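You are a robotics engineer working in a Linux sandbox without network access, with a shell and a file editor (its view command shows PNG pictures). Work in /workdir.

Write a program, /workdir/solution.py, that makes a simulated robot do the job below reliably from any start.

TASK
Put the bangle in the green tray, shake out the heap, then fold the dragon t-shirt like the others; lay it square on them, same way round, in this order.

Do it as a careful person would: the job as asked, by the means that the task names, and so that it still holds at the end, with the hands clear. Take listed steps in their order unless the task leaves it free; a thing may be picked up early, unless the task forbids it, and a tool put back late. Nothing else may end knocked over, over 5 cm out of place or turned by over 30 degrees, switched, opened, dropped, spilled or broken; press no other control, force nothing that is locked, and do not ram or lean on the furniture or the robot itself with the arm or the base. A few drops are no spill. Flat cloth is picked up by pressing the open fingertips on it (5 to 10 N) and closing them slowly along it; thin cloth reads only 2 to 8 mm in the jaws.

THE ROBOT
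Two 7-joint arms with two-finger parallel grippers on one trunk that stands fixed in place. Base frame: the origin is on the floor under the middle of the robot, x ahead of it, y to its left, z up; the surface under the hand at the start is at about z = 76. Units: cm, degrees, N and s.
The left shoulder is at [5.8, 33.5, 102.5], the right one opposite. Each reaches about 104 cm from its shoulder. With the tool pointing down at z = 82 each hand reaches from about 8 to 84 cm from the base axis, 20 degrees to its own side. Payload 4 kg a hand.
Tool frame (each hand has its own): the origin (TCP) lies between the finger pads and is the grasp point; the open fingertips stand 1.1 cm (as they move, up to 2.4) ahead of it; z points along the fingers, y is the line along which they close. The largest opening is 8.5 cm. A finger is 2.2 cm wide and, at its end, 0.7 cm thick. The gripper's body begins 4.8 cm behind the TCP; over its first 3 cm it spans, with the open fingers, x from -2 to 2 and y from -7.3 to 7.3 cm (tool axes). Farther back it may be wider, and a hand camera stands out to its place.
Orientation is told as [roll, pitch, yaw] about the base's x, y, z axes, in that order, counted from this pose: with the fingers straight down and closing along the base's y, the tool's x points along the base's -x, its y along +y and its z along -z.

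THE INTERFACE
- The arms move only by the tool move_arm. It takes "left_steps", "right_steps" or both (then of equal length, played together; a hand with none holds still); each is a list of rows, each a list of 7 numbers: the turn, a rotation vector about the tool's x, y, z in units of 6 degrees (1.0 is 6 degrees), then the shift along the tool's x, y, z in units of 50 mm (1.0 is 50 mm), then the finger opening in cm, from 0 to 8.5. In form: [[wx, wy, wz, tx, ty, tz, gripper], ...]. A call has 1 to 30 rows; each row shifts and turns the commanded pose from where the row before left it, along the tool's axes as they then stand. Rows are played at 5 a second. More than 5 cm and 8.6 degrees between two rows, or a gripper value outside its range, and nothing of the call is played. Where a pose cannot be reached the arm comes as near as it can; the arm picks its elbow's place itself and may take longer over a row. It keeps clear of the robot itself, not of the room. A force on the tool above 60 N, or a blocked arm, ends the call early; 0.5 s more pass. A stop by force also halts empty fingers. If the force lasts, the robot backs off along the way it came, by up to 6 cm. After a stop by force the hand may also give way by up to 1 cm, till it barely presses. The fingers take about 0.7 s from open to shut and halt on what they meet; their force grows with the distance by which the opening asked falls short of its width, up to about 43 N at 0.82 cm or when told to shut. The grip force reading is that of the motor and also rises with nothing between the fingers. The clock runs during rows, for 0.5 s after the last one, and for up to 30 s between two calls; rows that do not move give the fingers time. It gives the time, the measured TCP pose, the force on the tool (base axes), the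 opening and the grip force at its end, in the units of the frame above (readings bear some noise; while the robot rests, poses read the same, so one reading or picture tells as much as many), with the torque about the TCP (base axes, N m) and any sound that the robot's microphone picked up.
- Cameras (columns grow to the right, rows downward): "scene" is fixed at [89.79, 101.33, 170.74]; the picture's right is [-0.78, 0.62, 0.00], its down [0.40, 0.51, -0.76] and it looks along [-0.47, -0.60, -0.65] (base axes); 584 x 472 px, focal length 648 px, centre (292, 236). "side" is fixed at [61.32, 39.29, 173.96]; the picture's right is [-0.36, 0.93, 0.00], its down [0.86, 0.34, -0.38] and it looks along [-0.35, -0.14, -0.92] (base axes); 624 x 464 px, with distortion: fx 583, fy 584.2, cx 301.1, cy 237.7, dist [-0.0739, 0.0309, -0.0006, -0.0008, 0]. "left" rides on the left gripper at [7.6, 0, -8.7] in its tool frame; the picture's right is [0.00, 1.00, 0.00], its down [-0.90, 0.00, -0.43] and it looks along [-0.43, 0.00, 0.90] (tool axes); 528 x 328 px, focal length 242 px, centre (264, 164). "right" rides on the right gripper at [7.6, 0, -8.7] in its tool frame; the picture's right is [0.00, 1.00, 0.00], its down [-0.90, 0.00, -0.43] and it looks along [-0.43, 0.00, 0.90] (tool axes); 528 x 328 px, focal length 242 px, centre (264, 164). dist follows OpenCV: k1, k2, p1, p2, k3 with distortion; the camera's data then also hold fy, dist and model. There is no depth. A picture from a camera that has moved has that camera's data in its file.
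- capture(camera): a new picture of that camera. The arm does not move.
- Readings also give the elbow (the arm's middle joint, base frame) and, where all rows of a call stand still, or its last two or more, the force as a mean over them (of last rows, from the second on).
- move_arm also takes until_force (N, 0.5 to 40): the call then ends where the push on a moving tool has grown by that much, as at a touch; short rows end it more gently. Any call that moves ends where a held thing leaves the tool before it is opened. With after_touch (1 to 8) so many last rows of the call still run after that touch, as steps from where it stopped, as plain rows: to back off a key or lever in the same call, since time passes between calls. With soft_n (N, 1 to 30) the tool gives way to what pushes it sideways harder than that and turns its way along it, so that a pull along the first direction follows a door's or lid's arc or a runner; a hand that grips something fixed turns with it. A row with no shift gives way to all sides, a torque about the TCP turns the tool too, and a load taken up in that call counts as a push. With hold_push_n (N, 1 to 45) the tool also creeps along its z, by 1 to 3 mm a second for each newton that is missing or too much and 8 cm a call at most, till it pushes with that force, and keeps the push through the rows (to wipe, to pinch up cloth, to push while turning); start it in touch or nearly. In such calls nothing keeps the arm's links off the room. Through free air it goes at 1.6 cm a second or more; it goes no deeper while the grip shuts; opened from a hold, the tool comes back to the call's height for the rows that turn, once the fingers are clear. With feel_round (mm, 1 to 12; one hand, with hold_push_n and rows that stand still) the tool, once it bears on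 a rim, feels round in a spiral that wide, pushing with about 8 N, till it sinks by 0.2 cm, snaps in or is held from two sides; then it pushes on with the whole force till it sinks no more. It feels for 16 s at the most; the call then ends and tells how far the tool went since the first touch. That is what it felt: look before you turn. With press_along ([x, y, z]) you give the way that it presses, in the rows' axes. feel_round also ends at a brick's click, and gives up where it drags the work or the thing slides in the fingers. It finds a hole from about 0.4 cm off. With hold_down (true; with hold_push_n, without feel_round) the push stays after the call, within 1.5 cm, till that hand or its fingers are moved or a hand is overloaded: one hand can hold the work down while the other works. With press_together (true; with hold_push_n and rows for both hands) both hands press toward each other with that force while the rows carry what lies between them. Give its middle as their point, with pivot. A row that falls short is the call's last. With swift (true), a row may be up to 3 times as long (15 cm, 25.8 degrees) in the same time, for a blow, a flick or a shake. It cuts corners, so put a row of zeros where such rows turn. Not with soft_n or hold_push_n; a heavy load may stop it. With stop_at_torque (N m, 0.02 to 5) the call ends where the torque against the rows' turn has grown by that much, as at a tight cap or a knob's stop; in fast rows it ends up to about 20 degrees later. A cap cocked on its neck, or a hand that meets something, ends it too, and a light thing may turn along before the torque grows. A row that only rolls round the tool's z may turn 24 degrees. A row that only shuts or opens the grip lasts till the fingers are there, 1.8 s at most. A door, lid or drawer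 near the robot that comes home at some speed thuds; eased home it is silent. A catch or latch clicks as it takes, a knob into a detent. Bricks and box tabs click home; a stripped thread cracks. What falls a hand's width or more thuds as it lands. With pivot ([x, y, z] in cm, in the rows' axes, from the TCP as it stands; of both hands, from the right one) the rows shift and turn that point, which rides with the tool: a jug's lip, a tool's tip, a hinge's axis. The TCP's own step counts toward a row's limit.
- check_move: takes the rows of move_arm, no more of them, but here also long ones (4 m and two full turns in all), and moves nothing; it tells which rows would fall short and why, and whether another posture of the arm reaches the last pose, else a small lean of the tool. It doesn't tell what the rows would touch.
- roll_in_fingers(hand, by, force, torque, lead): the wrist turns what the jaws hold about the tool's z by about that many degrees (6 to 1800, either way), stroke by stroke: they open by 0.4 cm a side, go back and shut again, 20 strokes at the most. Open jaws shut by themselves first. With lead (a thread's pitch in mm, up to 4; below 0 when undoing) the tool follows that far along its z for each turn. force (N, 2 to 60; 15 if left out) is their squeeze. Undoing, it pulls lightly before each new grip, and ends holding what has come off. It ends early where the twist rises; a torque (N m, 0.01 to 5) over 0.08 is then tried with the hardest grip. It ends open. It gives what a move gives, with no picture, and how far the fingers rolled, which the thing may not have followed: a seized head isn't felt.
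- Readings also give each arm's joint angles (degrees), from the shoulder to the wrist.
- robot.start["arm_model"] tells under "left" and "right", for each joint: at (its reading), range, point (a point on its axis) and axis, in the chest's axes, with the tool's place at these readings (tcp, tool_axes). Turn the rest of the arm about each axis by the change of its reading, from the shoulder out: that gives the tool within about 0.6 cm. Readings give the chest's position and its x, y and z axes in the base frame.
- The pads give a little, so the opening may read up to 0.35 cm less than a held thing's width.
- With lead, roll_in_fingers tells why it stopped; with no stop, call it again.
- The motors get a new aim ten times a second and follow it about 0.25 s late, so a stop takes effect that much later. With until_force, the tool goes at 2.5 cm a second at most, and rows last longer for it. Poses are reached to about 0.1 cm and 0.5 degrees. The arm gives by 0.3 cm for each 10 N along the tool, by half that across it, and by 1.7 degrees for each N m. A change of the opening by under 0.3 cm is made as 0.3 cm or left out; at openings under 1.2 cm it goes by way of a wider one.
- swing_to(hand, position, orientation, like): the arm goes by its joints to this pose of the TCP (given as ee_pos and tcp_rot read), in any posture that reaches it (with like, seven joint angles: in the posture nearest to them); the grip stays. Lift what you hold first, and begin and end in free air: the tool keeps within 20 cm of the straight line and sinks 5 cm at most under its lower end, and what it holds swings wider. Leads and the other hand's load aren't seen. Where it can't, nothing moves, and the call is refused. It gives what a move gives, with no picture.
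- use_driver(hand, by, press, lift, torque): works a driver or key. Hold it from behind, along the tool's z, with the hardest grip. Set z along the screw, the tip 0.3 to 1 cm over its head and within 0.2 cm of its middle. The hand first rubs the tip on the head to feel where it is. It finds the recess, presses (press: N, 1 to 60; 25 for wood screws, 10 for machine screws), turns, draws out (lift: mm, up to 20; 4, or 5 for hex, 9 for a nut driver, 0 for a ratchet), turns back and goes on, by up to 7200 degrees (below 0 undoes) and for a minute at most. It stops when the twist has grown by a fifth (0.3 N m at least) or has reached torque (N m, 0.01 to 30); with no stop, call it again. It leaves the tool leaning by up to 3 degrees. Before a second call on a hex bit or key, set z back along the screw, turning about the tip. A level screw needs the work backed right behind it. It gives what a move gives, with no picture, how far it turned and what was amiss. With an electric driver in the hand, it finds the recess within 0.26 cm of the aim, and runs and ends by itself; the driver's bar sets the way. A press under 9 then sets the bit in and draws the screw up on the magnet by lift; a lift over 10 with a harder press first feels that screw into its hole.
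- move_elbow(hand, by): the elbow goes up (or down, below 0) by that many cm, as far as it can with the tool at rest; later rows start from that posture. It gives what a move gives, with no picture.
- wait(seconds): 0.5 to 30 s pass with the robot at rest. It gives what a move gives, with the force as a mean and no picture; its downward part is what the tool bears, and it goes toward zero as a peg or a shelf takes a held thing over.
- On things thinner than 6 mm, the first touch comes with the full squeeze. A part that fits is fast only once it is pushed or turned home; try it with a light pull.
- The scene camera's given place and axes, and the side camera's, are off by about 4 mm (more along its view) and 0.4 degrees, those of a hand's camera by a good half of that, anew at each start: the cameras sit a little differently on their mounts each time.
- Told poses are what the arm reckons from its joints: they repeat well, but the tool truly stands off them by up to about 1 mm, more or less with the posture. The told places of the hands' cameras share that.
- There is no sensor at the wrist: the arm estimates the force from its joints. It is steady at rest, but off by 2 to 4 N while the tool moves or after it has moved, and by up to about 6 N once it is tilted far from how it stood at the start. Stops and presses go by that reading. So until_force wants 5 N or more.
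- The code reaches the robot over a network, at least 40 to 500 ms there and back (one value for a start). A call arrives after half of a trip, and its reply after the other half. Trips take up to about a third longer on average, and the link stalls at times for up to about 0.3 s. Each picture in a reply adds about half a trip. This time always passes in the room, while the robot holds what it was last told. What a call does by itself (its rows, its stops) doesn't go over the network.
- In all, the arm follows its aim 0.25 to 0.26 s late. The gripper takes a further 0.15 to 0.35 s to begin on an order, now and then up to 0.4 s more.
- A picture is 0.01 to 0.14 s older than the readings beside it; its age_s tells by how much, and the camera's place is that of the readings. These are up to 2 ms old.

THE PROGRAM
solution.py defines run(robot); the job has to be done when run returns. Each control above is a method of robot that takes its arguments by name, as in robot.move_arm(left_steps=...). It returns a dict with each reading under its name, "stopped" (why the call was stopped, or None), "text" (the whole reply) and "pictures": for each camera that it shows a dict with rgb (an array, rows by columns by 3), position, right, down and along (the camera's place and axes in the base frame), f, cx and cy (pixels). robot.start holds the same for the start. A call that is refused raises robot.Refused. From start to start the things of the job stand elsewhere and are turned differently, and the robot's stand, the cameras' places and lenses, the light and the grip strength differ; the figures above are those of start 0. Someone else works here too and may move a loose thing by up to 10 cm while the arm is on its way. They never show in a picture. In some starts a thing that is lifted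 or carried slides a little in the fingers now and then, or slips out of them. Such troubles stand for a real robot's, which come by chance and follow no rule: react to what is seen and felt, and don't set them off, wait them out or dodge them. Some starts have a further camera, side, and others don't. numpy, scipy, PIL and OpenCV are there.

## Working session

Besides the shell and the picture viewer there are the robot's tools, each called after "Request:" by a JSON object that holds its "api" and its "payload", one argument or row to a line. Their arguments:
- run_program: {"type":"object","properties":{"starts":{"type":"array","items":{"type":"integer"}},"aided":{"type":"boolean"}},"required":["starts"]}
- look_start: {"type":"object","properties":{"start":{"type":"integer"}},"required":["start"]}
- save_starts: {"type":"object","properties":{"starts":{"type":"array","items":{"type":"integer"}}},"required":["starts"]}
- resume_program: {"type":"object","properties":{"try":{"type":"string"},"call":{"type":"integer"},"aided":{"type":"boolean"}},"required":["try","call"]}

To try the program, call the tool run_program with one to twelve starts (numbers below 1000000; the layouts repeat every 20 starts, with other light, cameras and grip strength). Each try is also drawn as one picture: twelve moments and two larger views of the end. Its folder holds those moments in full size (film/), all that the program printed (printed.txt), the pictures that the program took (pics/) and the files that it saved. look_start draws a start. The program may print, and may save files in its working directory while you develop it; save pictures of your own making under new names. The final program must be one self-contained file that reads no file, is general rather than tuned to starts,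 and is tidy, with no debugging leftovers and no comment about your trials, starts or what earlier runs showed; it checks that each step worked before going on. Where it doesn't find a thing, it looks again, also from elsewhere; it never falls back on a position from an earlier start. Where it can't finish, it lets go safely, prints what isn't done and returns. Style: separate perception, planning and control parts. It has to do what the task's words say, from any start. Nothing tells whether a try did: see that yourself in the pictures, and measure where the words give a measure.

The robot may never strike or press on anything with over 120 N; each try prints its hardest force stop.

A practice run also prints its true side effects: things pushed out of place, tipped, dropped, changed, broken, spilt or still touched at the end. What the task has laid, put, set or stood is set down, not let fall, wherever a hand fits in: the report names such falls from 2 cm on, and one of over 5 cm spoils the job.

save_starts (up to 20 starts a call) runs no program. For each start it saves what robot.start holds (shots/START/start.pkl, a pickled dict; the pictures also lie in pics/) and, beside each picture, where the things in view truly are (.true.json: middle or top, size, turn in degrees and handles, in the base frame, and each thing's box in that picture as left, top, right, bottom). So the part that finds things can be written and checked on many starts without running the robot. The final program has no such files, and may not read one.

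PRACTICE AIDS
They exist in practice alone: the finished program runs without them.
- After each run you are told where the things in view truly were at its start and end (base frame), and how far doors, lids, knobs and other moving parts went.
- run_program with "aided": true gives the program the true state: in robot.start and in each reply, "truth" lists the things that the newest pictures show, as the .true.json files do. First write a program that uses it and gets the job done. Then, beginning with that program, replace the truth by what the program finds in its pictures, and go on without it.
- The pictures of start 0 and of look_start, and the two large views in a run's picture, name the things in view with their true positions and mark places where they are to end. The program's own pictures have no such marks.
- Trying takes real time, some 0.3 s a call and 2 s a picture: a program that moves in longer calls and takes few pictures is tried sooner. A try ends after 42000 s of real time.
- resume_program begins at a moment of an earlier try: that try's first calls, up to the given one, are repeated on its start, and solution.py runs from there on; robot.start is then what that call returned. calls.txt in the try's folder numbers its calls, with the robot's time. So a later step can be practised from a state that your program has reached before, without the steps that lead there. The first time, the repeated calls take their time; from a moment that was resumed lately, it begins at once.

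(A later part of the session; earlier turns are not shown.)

View /workdir/tmp/a.png

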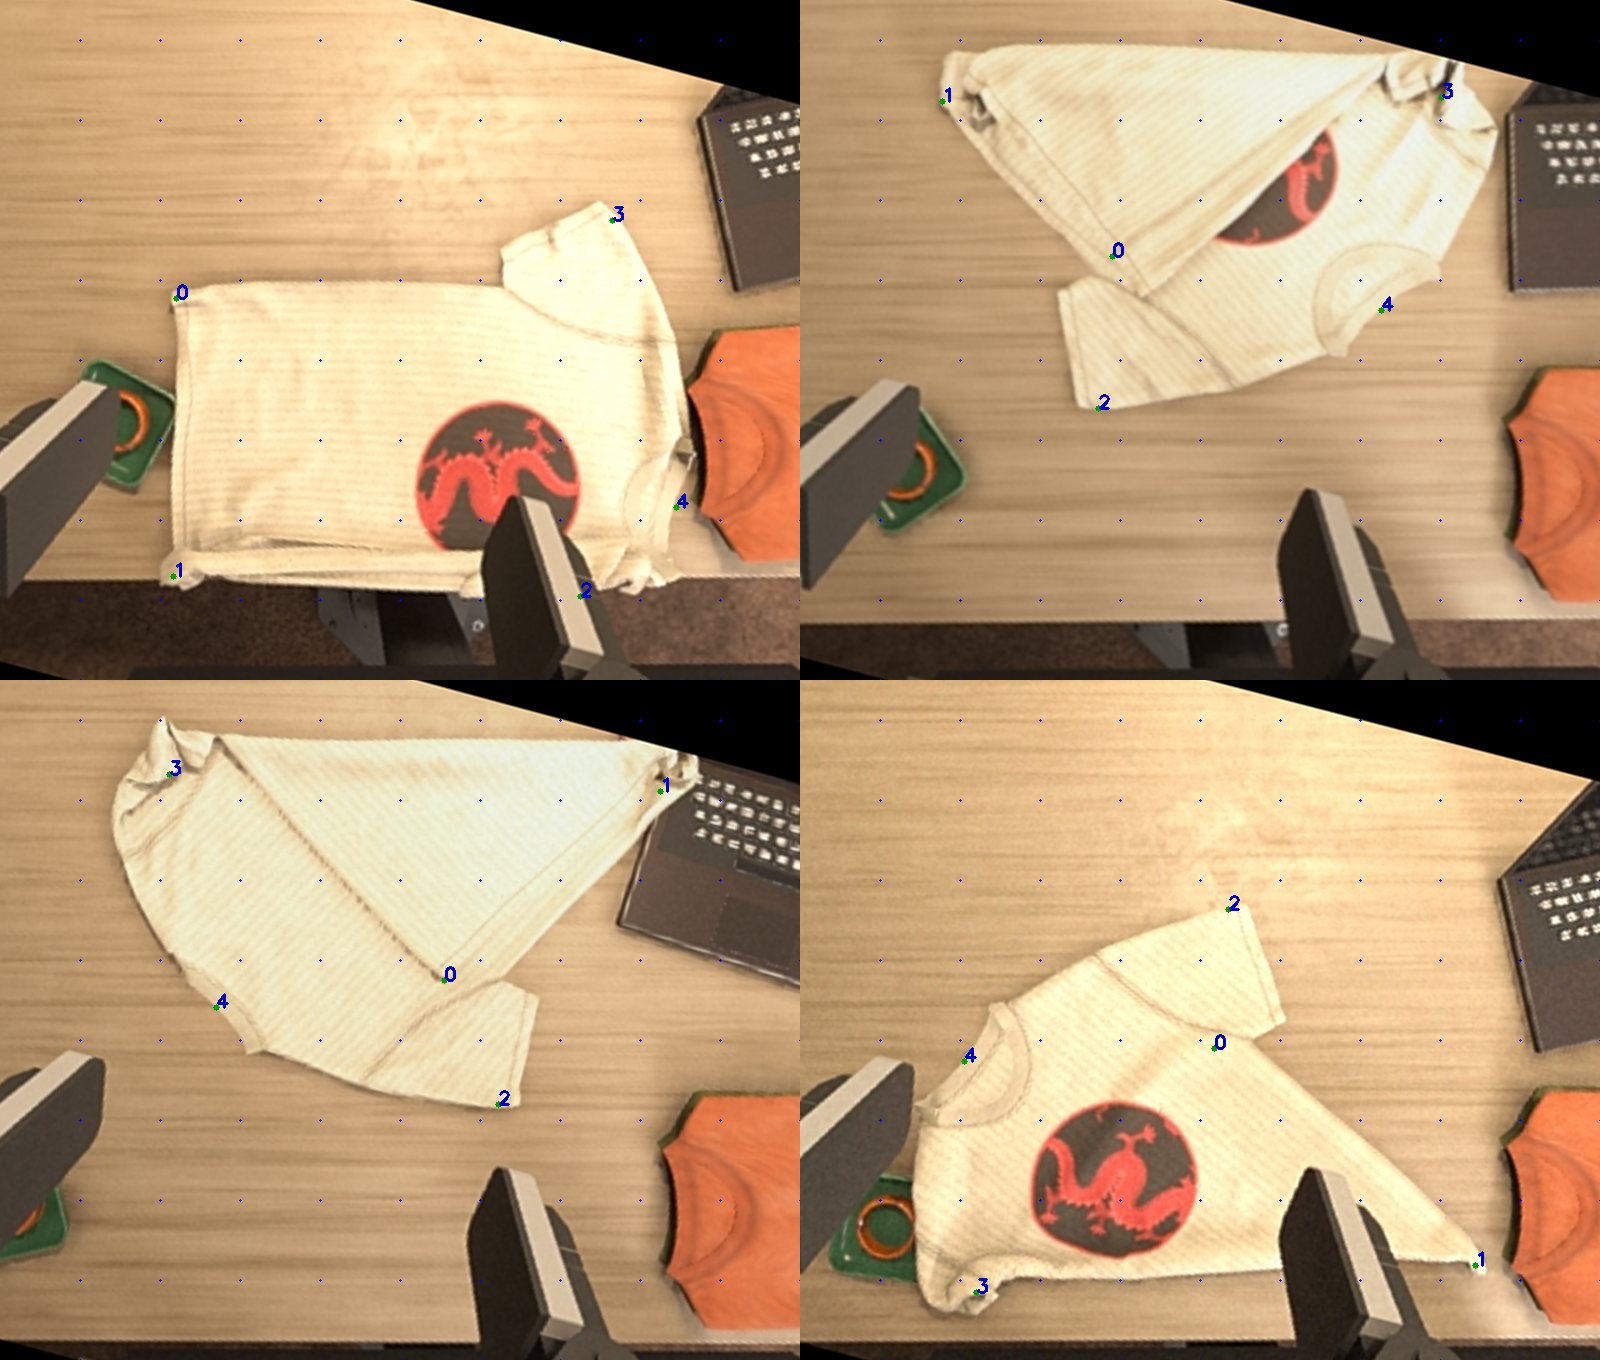

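View /workdir/tmp/b.png

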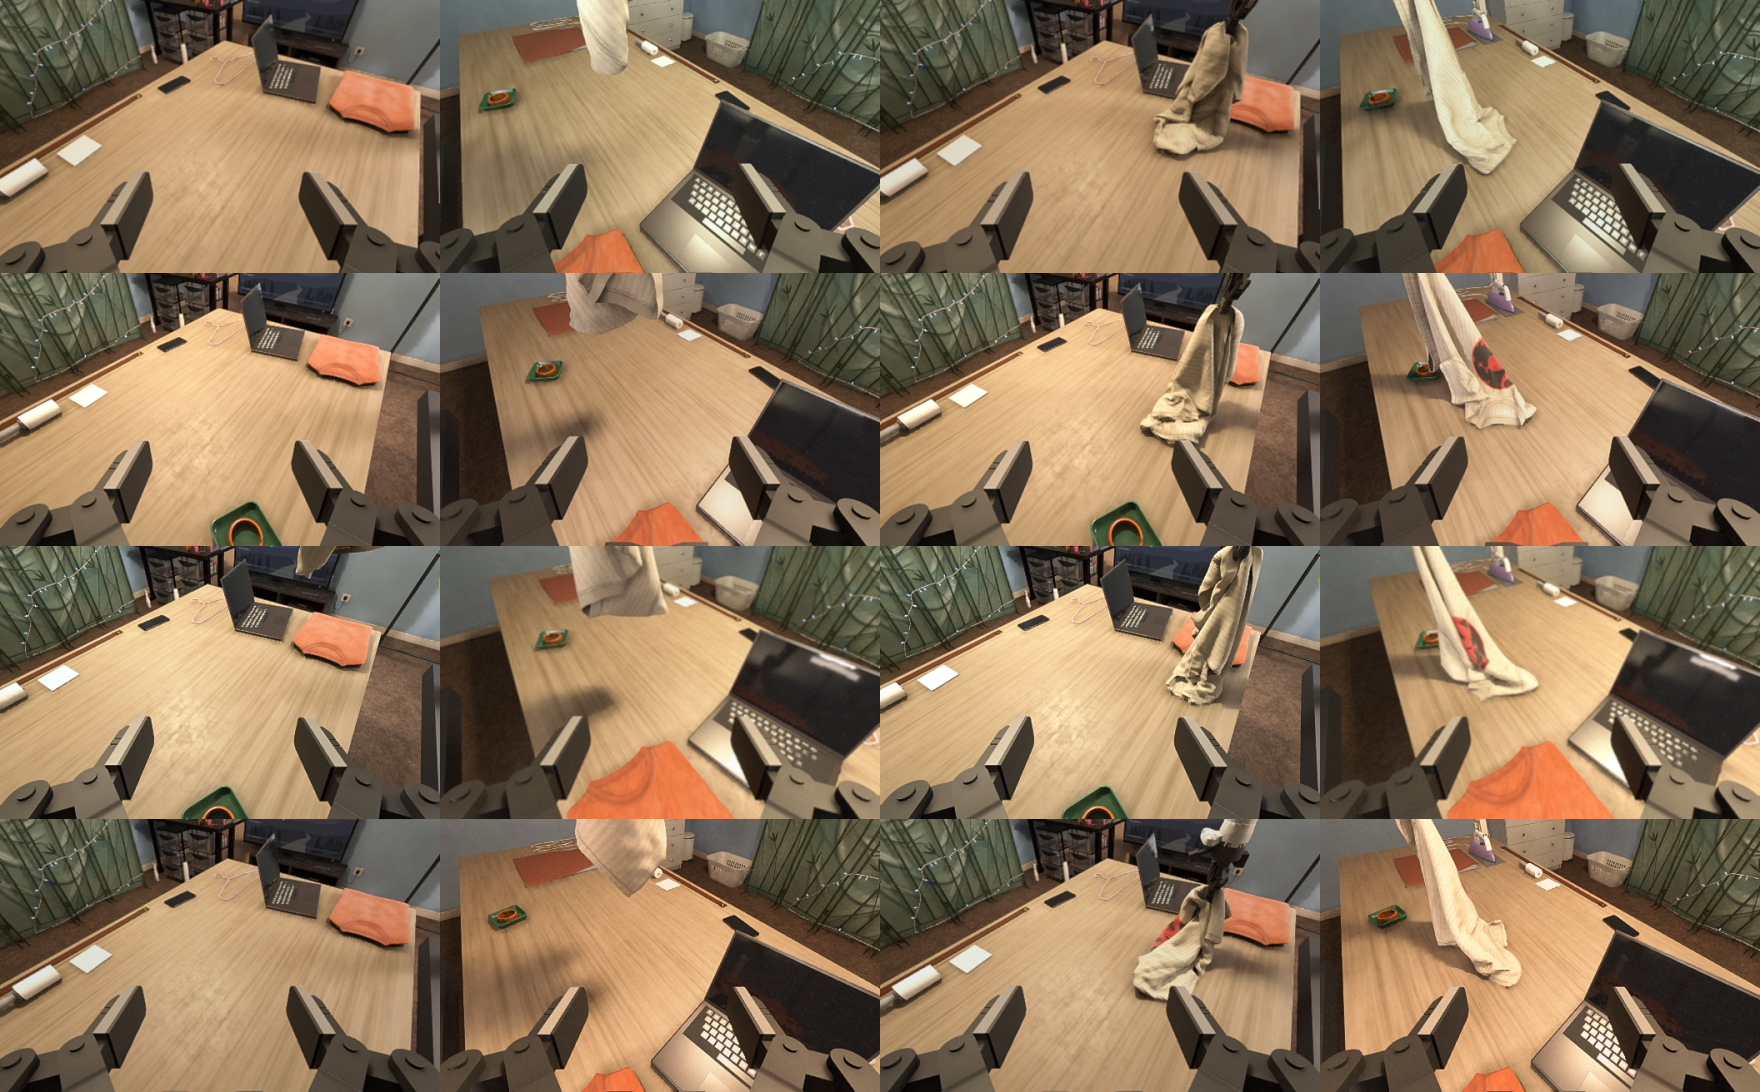

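```bash
cd /workdir
f(){ sed 's/ q\[[^]]*\]//g; s/, /,/g' | cut -c1-330; }; for s in 5 7; do sed -n '/cap 9 /,$p' runs/004_start$s/log.txt | grep -v cap | grep -B1 -i 'stop\|reach\|block' | f; done; echo; sed -n '/left above/,/left shut/p' runs/004_start3/log.txt | grep -v cap | f; for s in 0 1 3 11 16; do grep -B3 '^dist' runs/004_start$s/log.txt | f | cut -c1-130; done; cat runs/004*/log.txt | grep -v 'as much as was asked' | grep -o '\] [a-zA-Z ][a-zA-Z][a-z]\+ .*' | cut -c1-200 | sed 's/[0-9.]\+/N/g' | sort | uniq -c | sort -rn | head
```

```text
[ 2071] t=109.6  l: [59.9,33.3,131.3] F[-0.1,-0.5,0.0] g0.4 r: [54.0,-36.0,118.0] F[0.2,-1.3,-1.0] g8.51 
[ 2169] t=114.3  l: [59.9,33.2,131.4] F[-0.2,-1.5,-0.1] g0.4 r: [67.6,6.6,90.4] F[-0.7,-0.6,-0.3] g6.04  right hand out of reach,approached as far as the arm can: row 7 (row 7: joint 4 at its end (1 is at the shoulder); short by 1.0 cm and 1.0 degrees)
--
[ 2488] t=129.2  l: [60.1,41.2,150.1] F[-0.8,-5.4,-1.6] g0.4 r: [60.6,-25.1,149.7] F[0.7,3.9,-1.9] g0.8 
[ 2524] t=131.1  l: [60.0,42.4,150.4] F[-1.6,-6.9,-0.6] g0.36 r: [60.5,-26.4,149.8] F[0.7,5.8,-0.7] g0.84 stopped in row 6 (right hand): the force on the tool changed by as much as was asked; the commanded pose now lies on the row's line,as far along as the tool got stopped in row 6 (right hand): the force on the tool changed by
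dist 67.78
[ 2650] t=137.5  l: [33.3,42.0,81.0] F[0.7,-5.5,1.1] g0.36 r: [35.4,-25.7,83.0] F[-1.9,2.6,5.5] g0.8 stopped in row 24 (right hand): the force on the tool passed its limit at 70 N (the readings are from after the stop); the commanded pose is now the measured one stops so far: 1,the hardest at 70 N stopped in row 24 (right hand):
[ 2709] t=140.9  l: [33.4,42.1,80.9] F[-0.8,-0.9,0.2] g5.04 r: [35.7,-25.6,83.2] F[1.8,0.5,-0.7] g5.0  stops so far: 1,the hardest at 70 N
[ 2727] t=142.3  l: [33.2,42.1,95.9] F[-0.6,-0.3,0.2] g8.51 r: [35.4,-25.8,97.7] F[0.5,-1.8,-1.0] g8.51  stops so far: 1,the hardest at 70 N
[ 2738] t=146.1  l: [58.9,18.9,134.0] F[0.4,0.8,-0.1] g8.51 r: [57.6,-37.5,123.4] F[1.5,-1.0,0.1] g8.51  stops so far: 1,the hardest at 70 N
[ 2745] t=150.4 wait l: [59.0,19.0,134.0] F[0.1,0.4,-0.5] g8.51 r: [57.6,-37.5,123.4] F[1.6,-1.0,-0.2] g8.51  stops so far: 1,the hardest at 70 N
[ 2747] t=153.0 wait l: [59.0,19.0,134.0] F[0.1,0.5,-0.5] g8.51 r: [57.6,-37.5,123.4] F[1.6,-1.0,-0.1] g8.51  stops so far: 1,the hardest at 70 N
[ 2087] t=107.3  l: [60.1,33.5,129.7] F[0.9,-0.5,-1.3] g0.36 r: [54.1,-36.0,118.0] F[2.8,-0.6,2.4] g8.53 
[ 2163] t=111.0  l: [60.1,33.4,129.7] F[-0.6,-0.1,-1.5] g0.36 r: [72.4,2.0,95.2] F[1.8,0.1,1.8] g6.01  right hand out of reach,approached as far as the arm can: row 7 (row 7: joint 4 at its end (1 is at the shoulder); short by 3.8 cm and 2.0 degrees)
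[ 2185] t=112.6  l: [60.1,33.4,129.7] F[-0.3,-0.4,-1.6] g0.36 r: [72.5,2.4,94.4] F[0.1,0.9,3.0] g6.01  right hand out of reach,approached as far as the arm can: row 1 (row 1: joint 4 at its end (1 is at the shoulder); short by 2.9 cm and 2.0 degrees)
[ 2212] t=114.7  l: [60.1,33.4,129.7] F[-0.2,-0.2,-1.3] g0.36 r: [73.1,3.9,91.0] F[1.0,0.2,1.7] g6.01  right hand out of reach,approached as far as the arm can: row 1 (row 1: joint 4 at its end (1 is at the shoulder); short by 1.3 cm and 0.0 degrees)

[ 1147] t=88.5  l: [59.6,11.1,78.9] F[-0.9,0.0,7.5] g6.05 r: [56.2,-11.9,109.5] F[1.3,-1.1,-0.5] g0.77 
[ 1580] t=97.1  l: [59.5,11.0,79.2] F[-1.6,-1.0,6.0] g0.65 r: [56.2,-11.8,109.5] F[1.5,-1.0,-0.3] g0.77 
[ 2507] t=126.2  l: [60.1,38.4,150.1] F[-0.4,-1.9,-2.1] g0.43 r: [60.1,-22.0,149.4] F[-0.8,0.1,0.8] g0.72 
[ 2618] t=131.1  l: [60.1,38.3,150.1] F[1.0,-3.0,-1.9] g0.43 r: [60.0,-22.0,149.4] F[-0.6,2.4,-1.6] g0.72 
[ 2647] t=132.8  l: [60.2,39.4,150.1] F[-0.9,-5.0,-1.0] g0.43 r: [60.0,-23.0,149.4] F[0.0,2.9,-0.5] g0.72 stopped in row 5 (left h
dist 61.44
[ 2335] t=121.9  l: [59.9,36.8,150.2] F[-0.6,-2.8,-3.8] g0.41 r: [60.4,-21.0,149.3] F[-0.9,1.7,-2.0] g0.77 
[ 2445] t=126.6  l: [60.0,36.8,150.2] F[-0.8,-2.0,-0.5] g0.41 r: [60.4,-21.0,149.4] F[-0.9,0.7,-2.1] g0.77 
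[ 2480] t=128.1  l: [60.0,37.5,150.3] F[1.5,-4.4,-2.8] g0.32 r: [60.3,-21.7,149.5] F[-1.9,3.5,-1.9] g0.77 stopped in row 5 (right 
dist 58.16
[ 2455] t=131.2  l: [60.1,35.4,150.0] F[-0.1,-0.3,0.4] g0.53 r: [60.3,-18.8,149.6] F[1.7,-0.4,-3.0] g0.43 
[ 2538] t=136.2  l: [60.1,35.3,150.0] F[-1.3,0.1,0.4] g0.53 r: [60.3,-18.8,149.6] F[-0.3,-1.7,-3.0] g0.43 
[ 2574] t=138.5  l: [60.1,39.3,149.9] F[-1.0,-1.5,0.3] g0.53 r: [60.3,-22.7,149.6] F[-0.3,1.4,-2.3] g0.48 
dist 61.02
[ 2595] t=130.2  l: [60.0,38.2,150.0] F[2.8,-1.9,-1.3] g0.64 r: [60.7,-21.7,149.5] F[-2.8,-0.6,-0.5] g0.44 
[ 2665] t=135.1  l: [60.0,38.2,150.0] F[1.2,-0.3,-2.2] g0.64 r: [60.7,-21.8,149.4] F[0.3,-0.9,-0.5] g0.44 
[ 2700] t=137.6  l: [60.0,42.1,150.0] F[2.3,-1.6,-0.8] g0.64 r: [60.7,-25.7,149.4] F[-1.0,1.7,-1.4] g0.48 
dist 66.82
[ 2829] t=146.3  l: [60.0,35.5,150.0] F[0.7,1.4,-4.5] g0.66 r: [60.3,-19.5,149.2] F[0.6,0.2,-1.4] g0.27 
[ 2889] t=151.2  l: [60.0,35.5,150.0] F[1.4,-0.6,-4.0] g0.66 r: [60.3,-19.5,149.2] F[-0.2,1.5,-2.4] g0.27 
[ 2929] t=153.5  l: [60.1,39.5,149.9] F[1.8,-2.4,-3.5] g0.66 r: [60.3,-23.5,149.1] F[0.6,3.5,-3.0] g0.27 
dist 62.019999999999996
      5 ]  stops so far: N, the hardest at N N
      5 ]  right hand out of reach, approached as far as the arm can: row N (row N: joint N at its end (N is at the shoulder); short by N cm and N degrees)
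      1 ] stopped in row N (right hand): the force on the tool passed its limit at N N (the readings are from after the stop); the commanded pose is now the measured one stops so far: N, the hardest at N N
```

```bash
cd /workdir; ls; ls runs dev; cat dev/base0.py
```

```text
dev
pics
runs
shots
solution.py
start0
tmp
dev:
base0.py
chroma.py
e1.py
e2.py
e3.py
ik.py
kin.py
mock.py
mont.py
ortho.py

runs:
002_start0
003_start1
003_start12
003_start13
003_start18
003_start2
003_start6
003_start7
003_start8
004_start0
004_start1
004_start10
004_start11
004_start14
004_start16
004_start19
004_start2
004_start3
004_start5
004_start6
004_start7
import time, json, pickle
import numpy as np, cv2
from scipy.spatial.transform import Rotation as Rot, Slerp

R0 = np.diag([-1., 1., -1.])
HANDS = ('left', 'right')
def rpy(r=0, p=0, y=0):
    return Rot.from_euler('xyz', [r, p, y], degrees=True).as_matrix() @ R0
def to_rpy(R):
    return Rot.from_matrix(R @ R0).as_euler('xyz', degrees=True)

class Arms:
    def __init__(s, robot):
        s.robot = robot; s.r = robot.start
        s.g = {h: (8.5 if s.r[h+'_finger_gap'] > 8.3 else (0 if s.r[h+'_finger_gap']<1.5 else s.r[h+'_finger_gap'])) for h in HANDS}
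        s.t0 = time.time(); s.n=0; s.meta={}; s.T={t['name']: t for t in robot.start.get('truth', [])}
    def pos(s, h): return np.array(s.r[h+'_ee_pos'], float)
    def rot(s, h): return rpy(*s.r[h+'_tcp_rot'])
    def log(s, tag=''):
        r = s.r
        L(f"[{time.time()-s.t0:5.0f}] t={r['time_s']:.1f} {tag}", *[f"{h[0]}: {np.round(r[h+'_ee_pos'],1).tolist()} F{r[h+'_force']} g{r[h+'_finger_gap']} q{np.round(r[h+'_joint angles']).astype(int).tolist()}" for h in HANDS], r['stopped'] or '', *[l for l in r['text'].split('\n') if not l.startswith(('left_','right_','time_s','chest')) and 'allow a turn' not in l])
    def play(s, paths, **kw):
        n = len(next(iter(paths.values())))
        for a in range(0, n, 30):
            args = {}
            for h, path in paths.items():
                p, R = s.pos(h), s.rot(h); rows = []
                for (q, Q, g) in path[a:a+30]:
                    w = Rot.from_matrix(R.T @ Q).as_rotvec(degrees=True) / 6
                    t = R.T @ (q - p) / 5
                    m = 2.98 if kw.get('swift') else .99
                    w *= min(1, 1.43 * m / (np.linalg.norm(w) + 1e-9)); t *= min(1, m / (np.linalg.norm(t) + 1e-9))
                    rows.append([*map(float, w), *map(float, t), float(g)]); s.g[h] = g
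                    p = p + R @ t * 5; R = R @ Rot.from_rotvec(w * 6, degrees=True).as_matrix()
                args[h+'_steps'] = rows
            s.r = s.robot.move_arm(**args, **kw)
            if s.r['stopped']: break
        s.log()
        return s.r
    def go(s, v=4.5, w=8, n=1, kw={}, **tg):
        T = {}
        for h, t in tg.items():
            p, R, g = (list(t) + [None, None])[:3]
            p = s.pos(h) if p is None else np.array(p, float); R = s.rot(h) if R is None else R; g = s.g[h] if g is None else g
            T[h] = p, R, g
            n = max(n, int(np.ceil(np.linalg.norm(p - s.pos(h)) / v)), int(np.ceil(np.degrees(Rot.from_matrix(s.rot(h).T @ R).magnitude()) / w)))
        paths = {}
        for h, (p, R, g) in T.items():
            sl = Slerp([0, 1], Rot.from_matrix([s.rot(h), R])); p0 = s.pos(h); g0 = s.g[h]
            paths[h] = [(p0 + (p - p0) * k / n, sl(k / n).as_matrix(), g0 + (g - g0) * k / n) for k in range(1, n + 1)]
        return s.play(paths, **kw)
    def cap(s, cam, tag=''):
        r = s.robot.capture(camera=cam); s.n += 1
        s.T.update({t['name']: t for t in r.get('truth', [])})
        d = [t for t in r.get('truth', []) if 'dragon' in t['name']]
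        L(f"   cap {s.n} {cam} {tag}", *[(t['own_corners'], t['neck'], t['lies_open']) for t in d])
        p = dict(r['pictures'][cam]); cv2.imwrite(f'c{s.n:03d}_{cam}_{tag}.png', p.pop('rgb')[..., ::-1])
        s.meta[s.n] = dict(cam=cam, tag=tag, pic=p, truth=r.get('truth'), r={k: v for k, v in s.r.items() if k not in ('pictures', 'arm_model')})
        json.dump(s.meta, open('meta.json', 'w'), default=lambda a: a.tolist())
        return r

def L(*a):
    with open('log.txt', 'a') as f: print(*a, file=f)

class Kin:
    def __init__(s, model, chest):
        s.p = np.array(model['point']) + chest; s.a = np.array(model['axis']); s.a /= np.linalg.norm(s.a, axis=1)[:, None]
        s.q0 = np.array(model['at']); s.tcp = np.array(model['tcp']) + chest; s.R = np.array(model['tool_axes']).T
        s.lo, s.hi = np.array(model['range']).T
        s.K = [np.array([[0, -a[2], a[1]], [a[2], 0, -a[0]], [-a[1], a[0], 0]]) for a in s.a]; s.K2 = [k @ k for k in s.K]
    def fk(s, q):
        R = np.eye(3); t = np.zeros(3); P = []; Ax = []
        for p, a, K, K2, d in zip(s.p, s.a, s.K, s.K2, np.radians(np.array(q) - s.q0)):
            P.append(R @ p + t); Ax.append(R @ a)
            r = np.eye(3) + np.sin(d) * K + (1 - np.cos(d)) * K2
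            t = t + R @ (p - r @ p); R = R @ r
        return R @ s.tcp + t, R @ s.R, np.array(P), np.array(Ax)

def jgo(A, K, **tg):
    n = 1
    while True:
        paths = {}; ok = True
        for h, q in tg.items():
            q0 = np.array(A.r[h+'_joint angles']); p0, R0_ = A.pos(h), A.rot(h); paths[h] = []
            for k in range(1, n+1):
                p, R = K[h].fk(q0 + (np.array(q) - q0) * k / n)[:2]
                R = Rot.from_matrix(R).as_matrix()
                ok &= np.linalg.norm(p - p0) < 4.8 and np.degrees(Rot.from_matrix(R0_.T @ R).magnitude()) < 8.3
                p0, R0_ = p, R; paths[h].append((p, R, A.g[h]))
        if ok: return A.play(paths)
        n += 2

def tool(heading=0, tilt=0, spin=0):
    return Rot.from_euler('ZY', [heading, -tilt], degrees=True).as_matrix() @ np.diag([1., -1., -1.]) @ Rot.from_euler('z', spin, degrees=True).as_matrix()
SH = {'left': np.array([6, 33, 102.5]), 'right': np.array([6, -33, 102.5])}
SG = {'left': 1, 'right': -1}
OT = {'left': 'right', 'right': 'left'}
def azim(h, p): return np.degrees(np.arctan2(p[1] - SH[h][1], p[0] - SH[h][0]))
```

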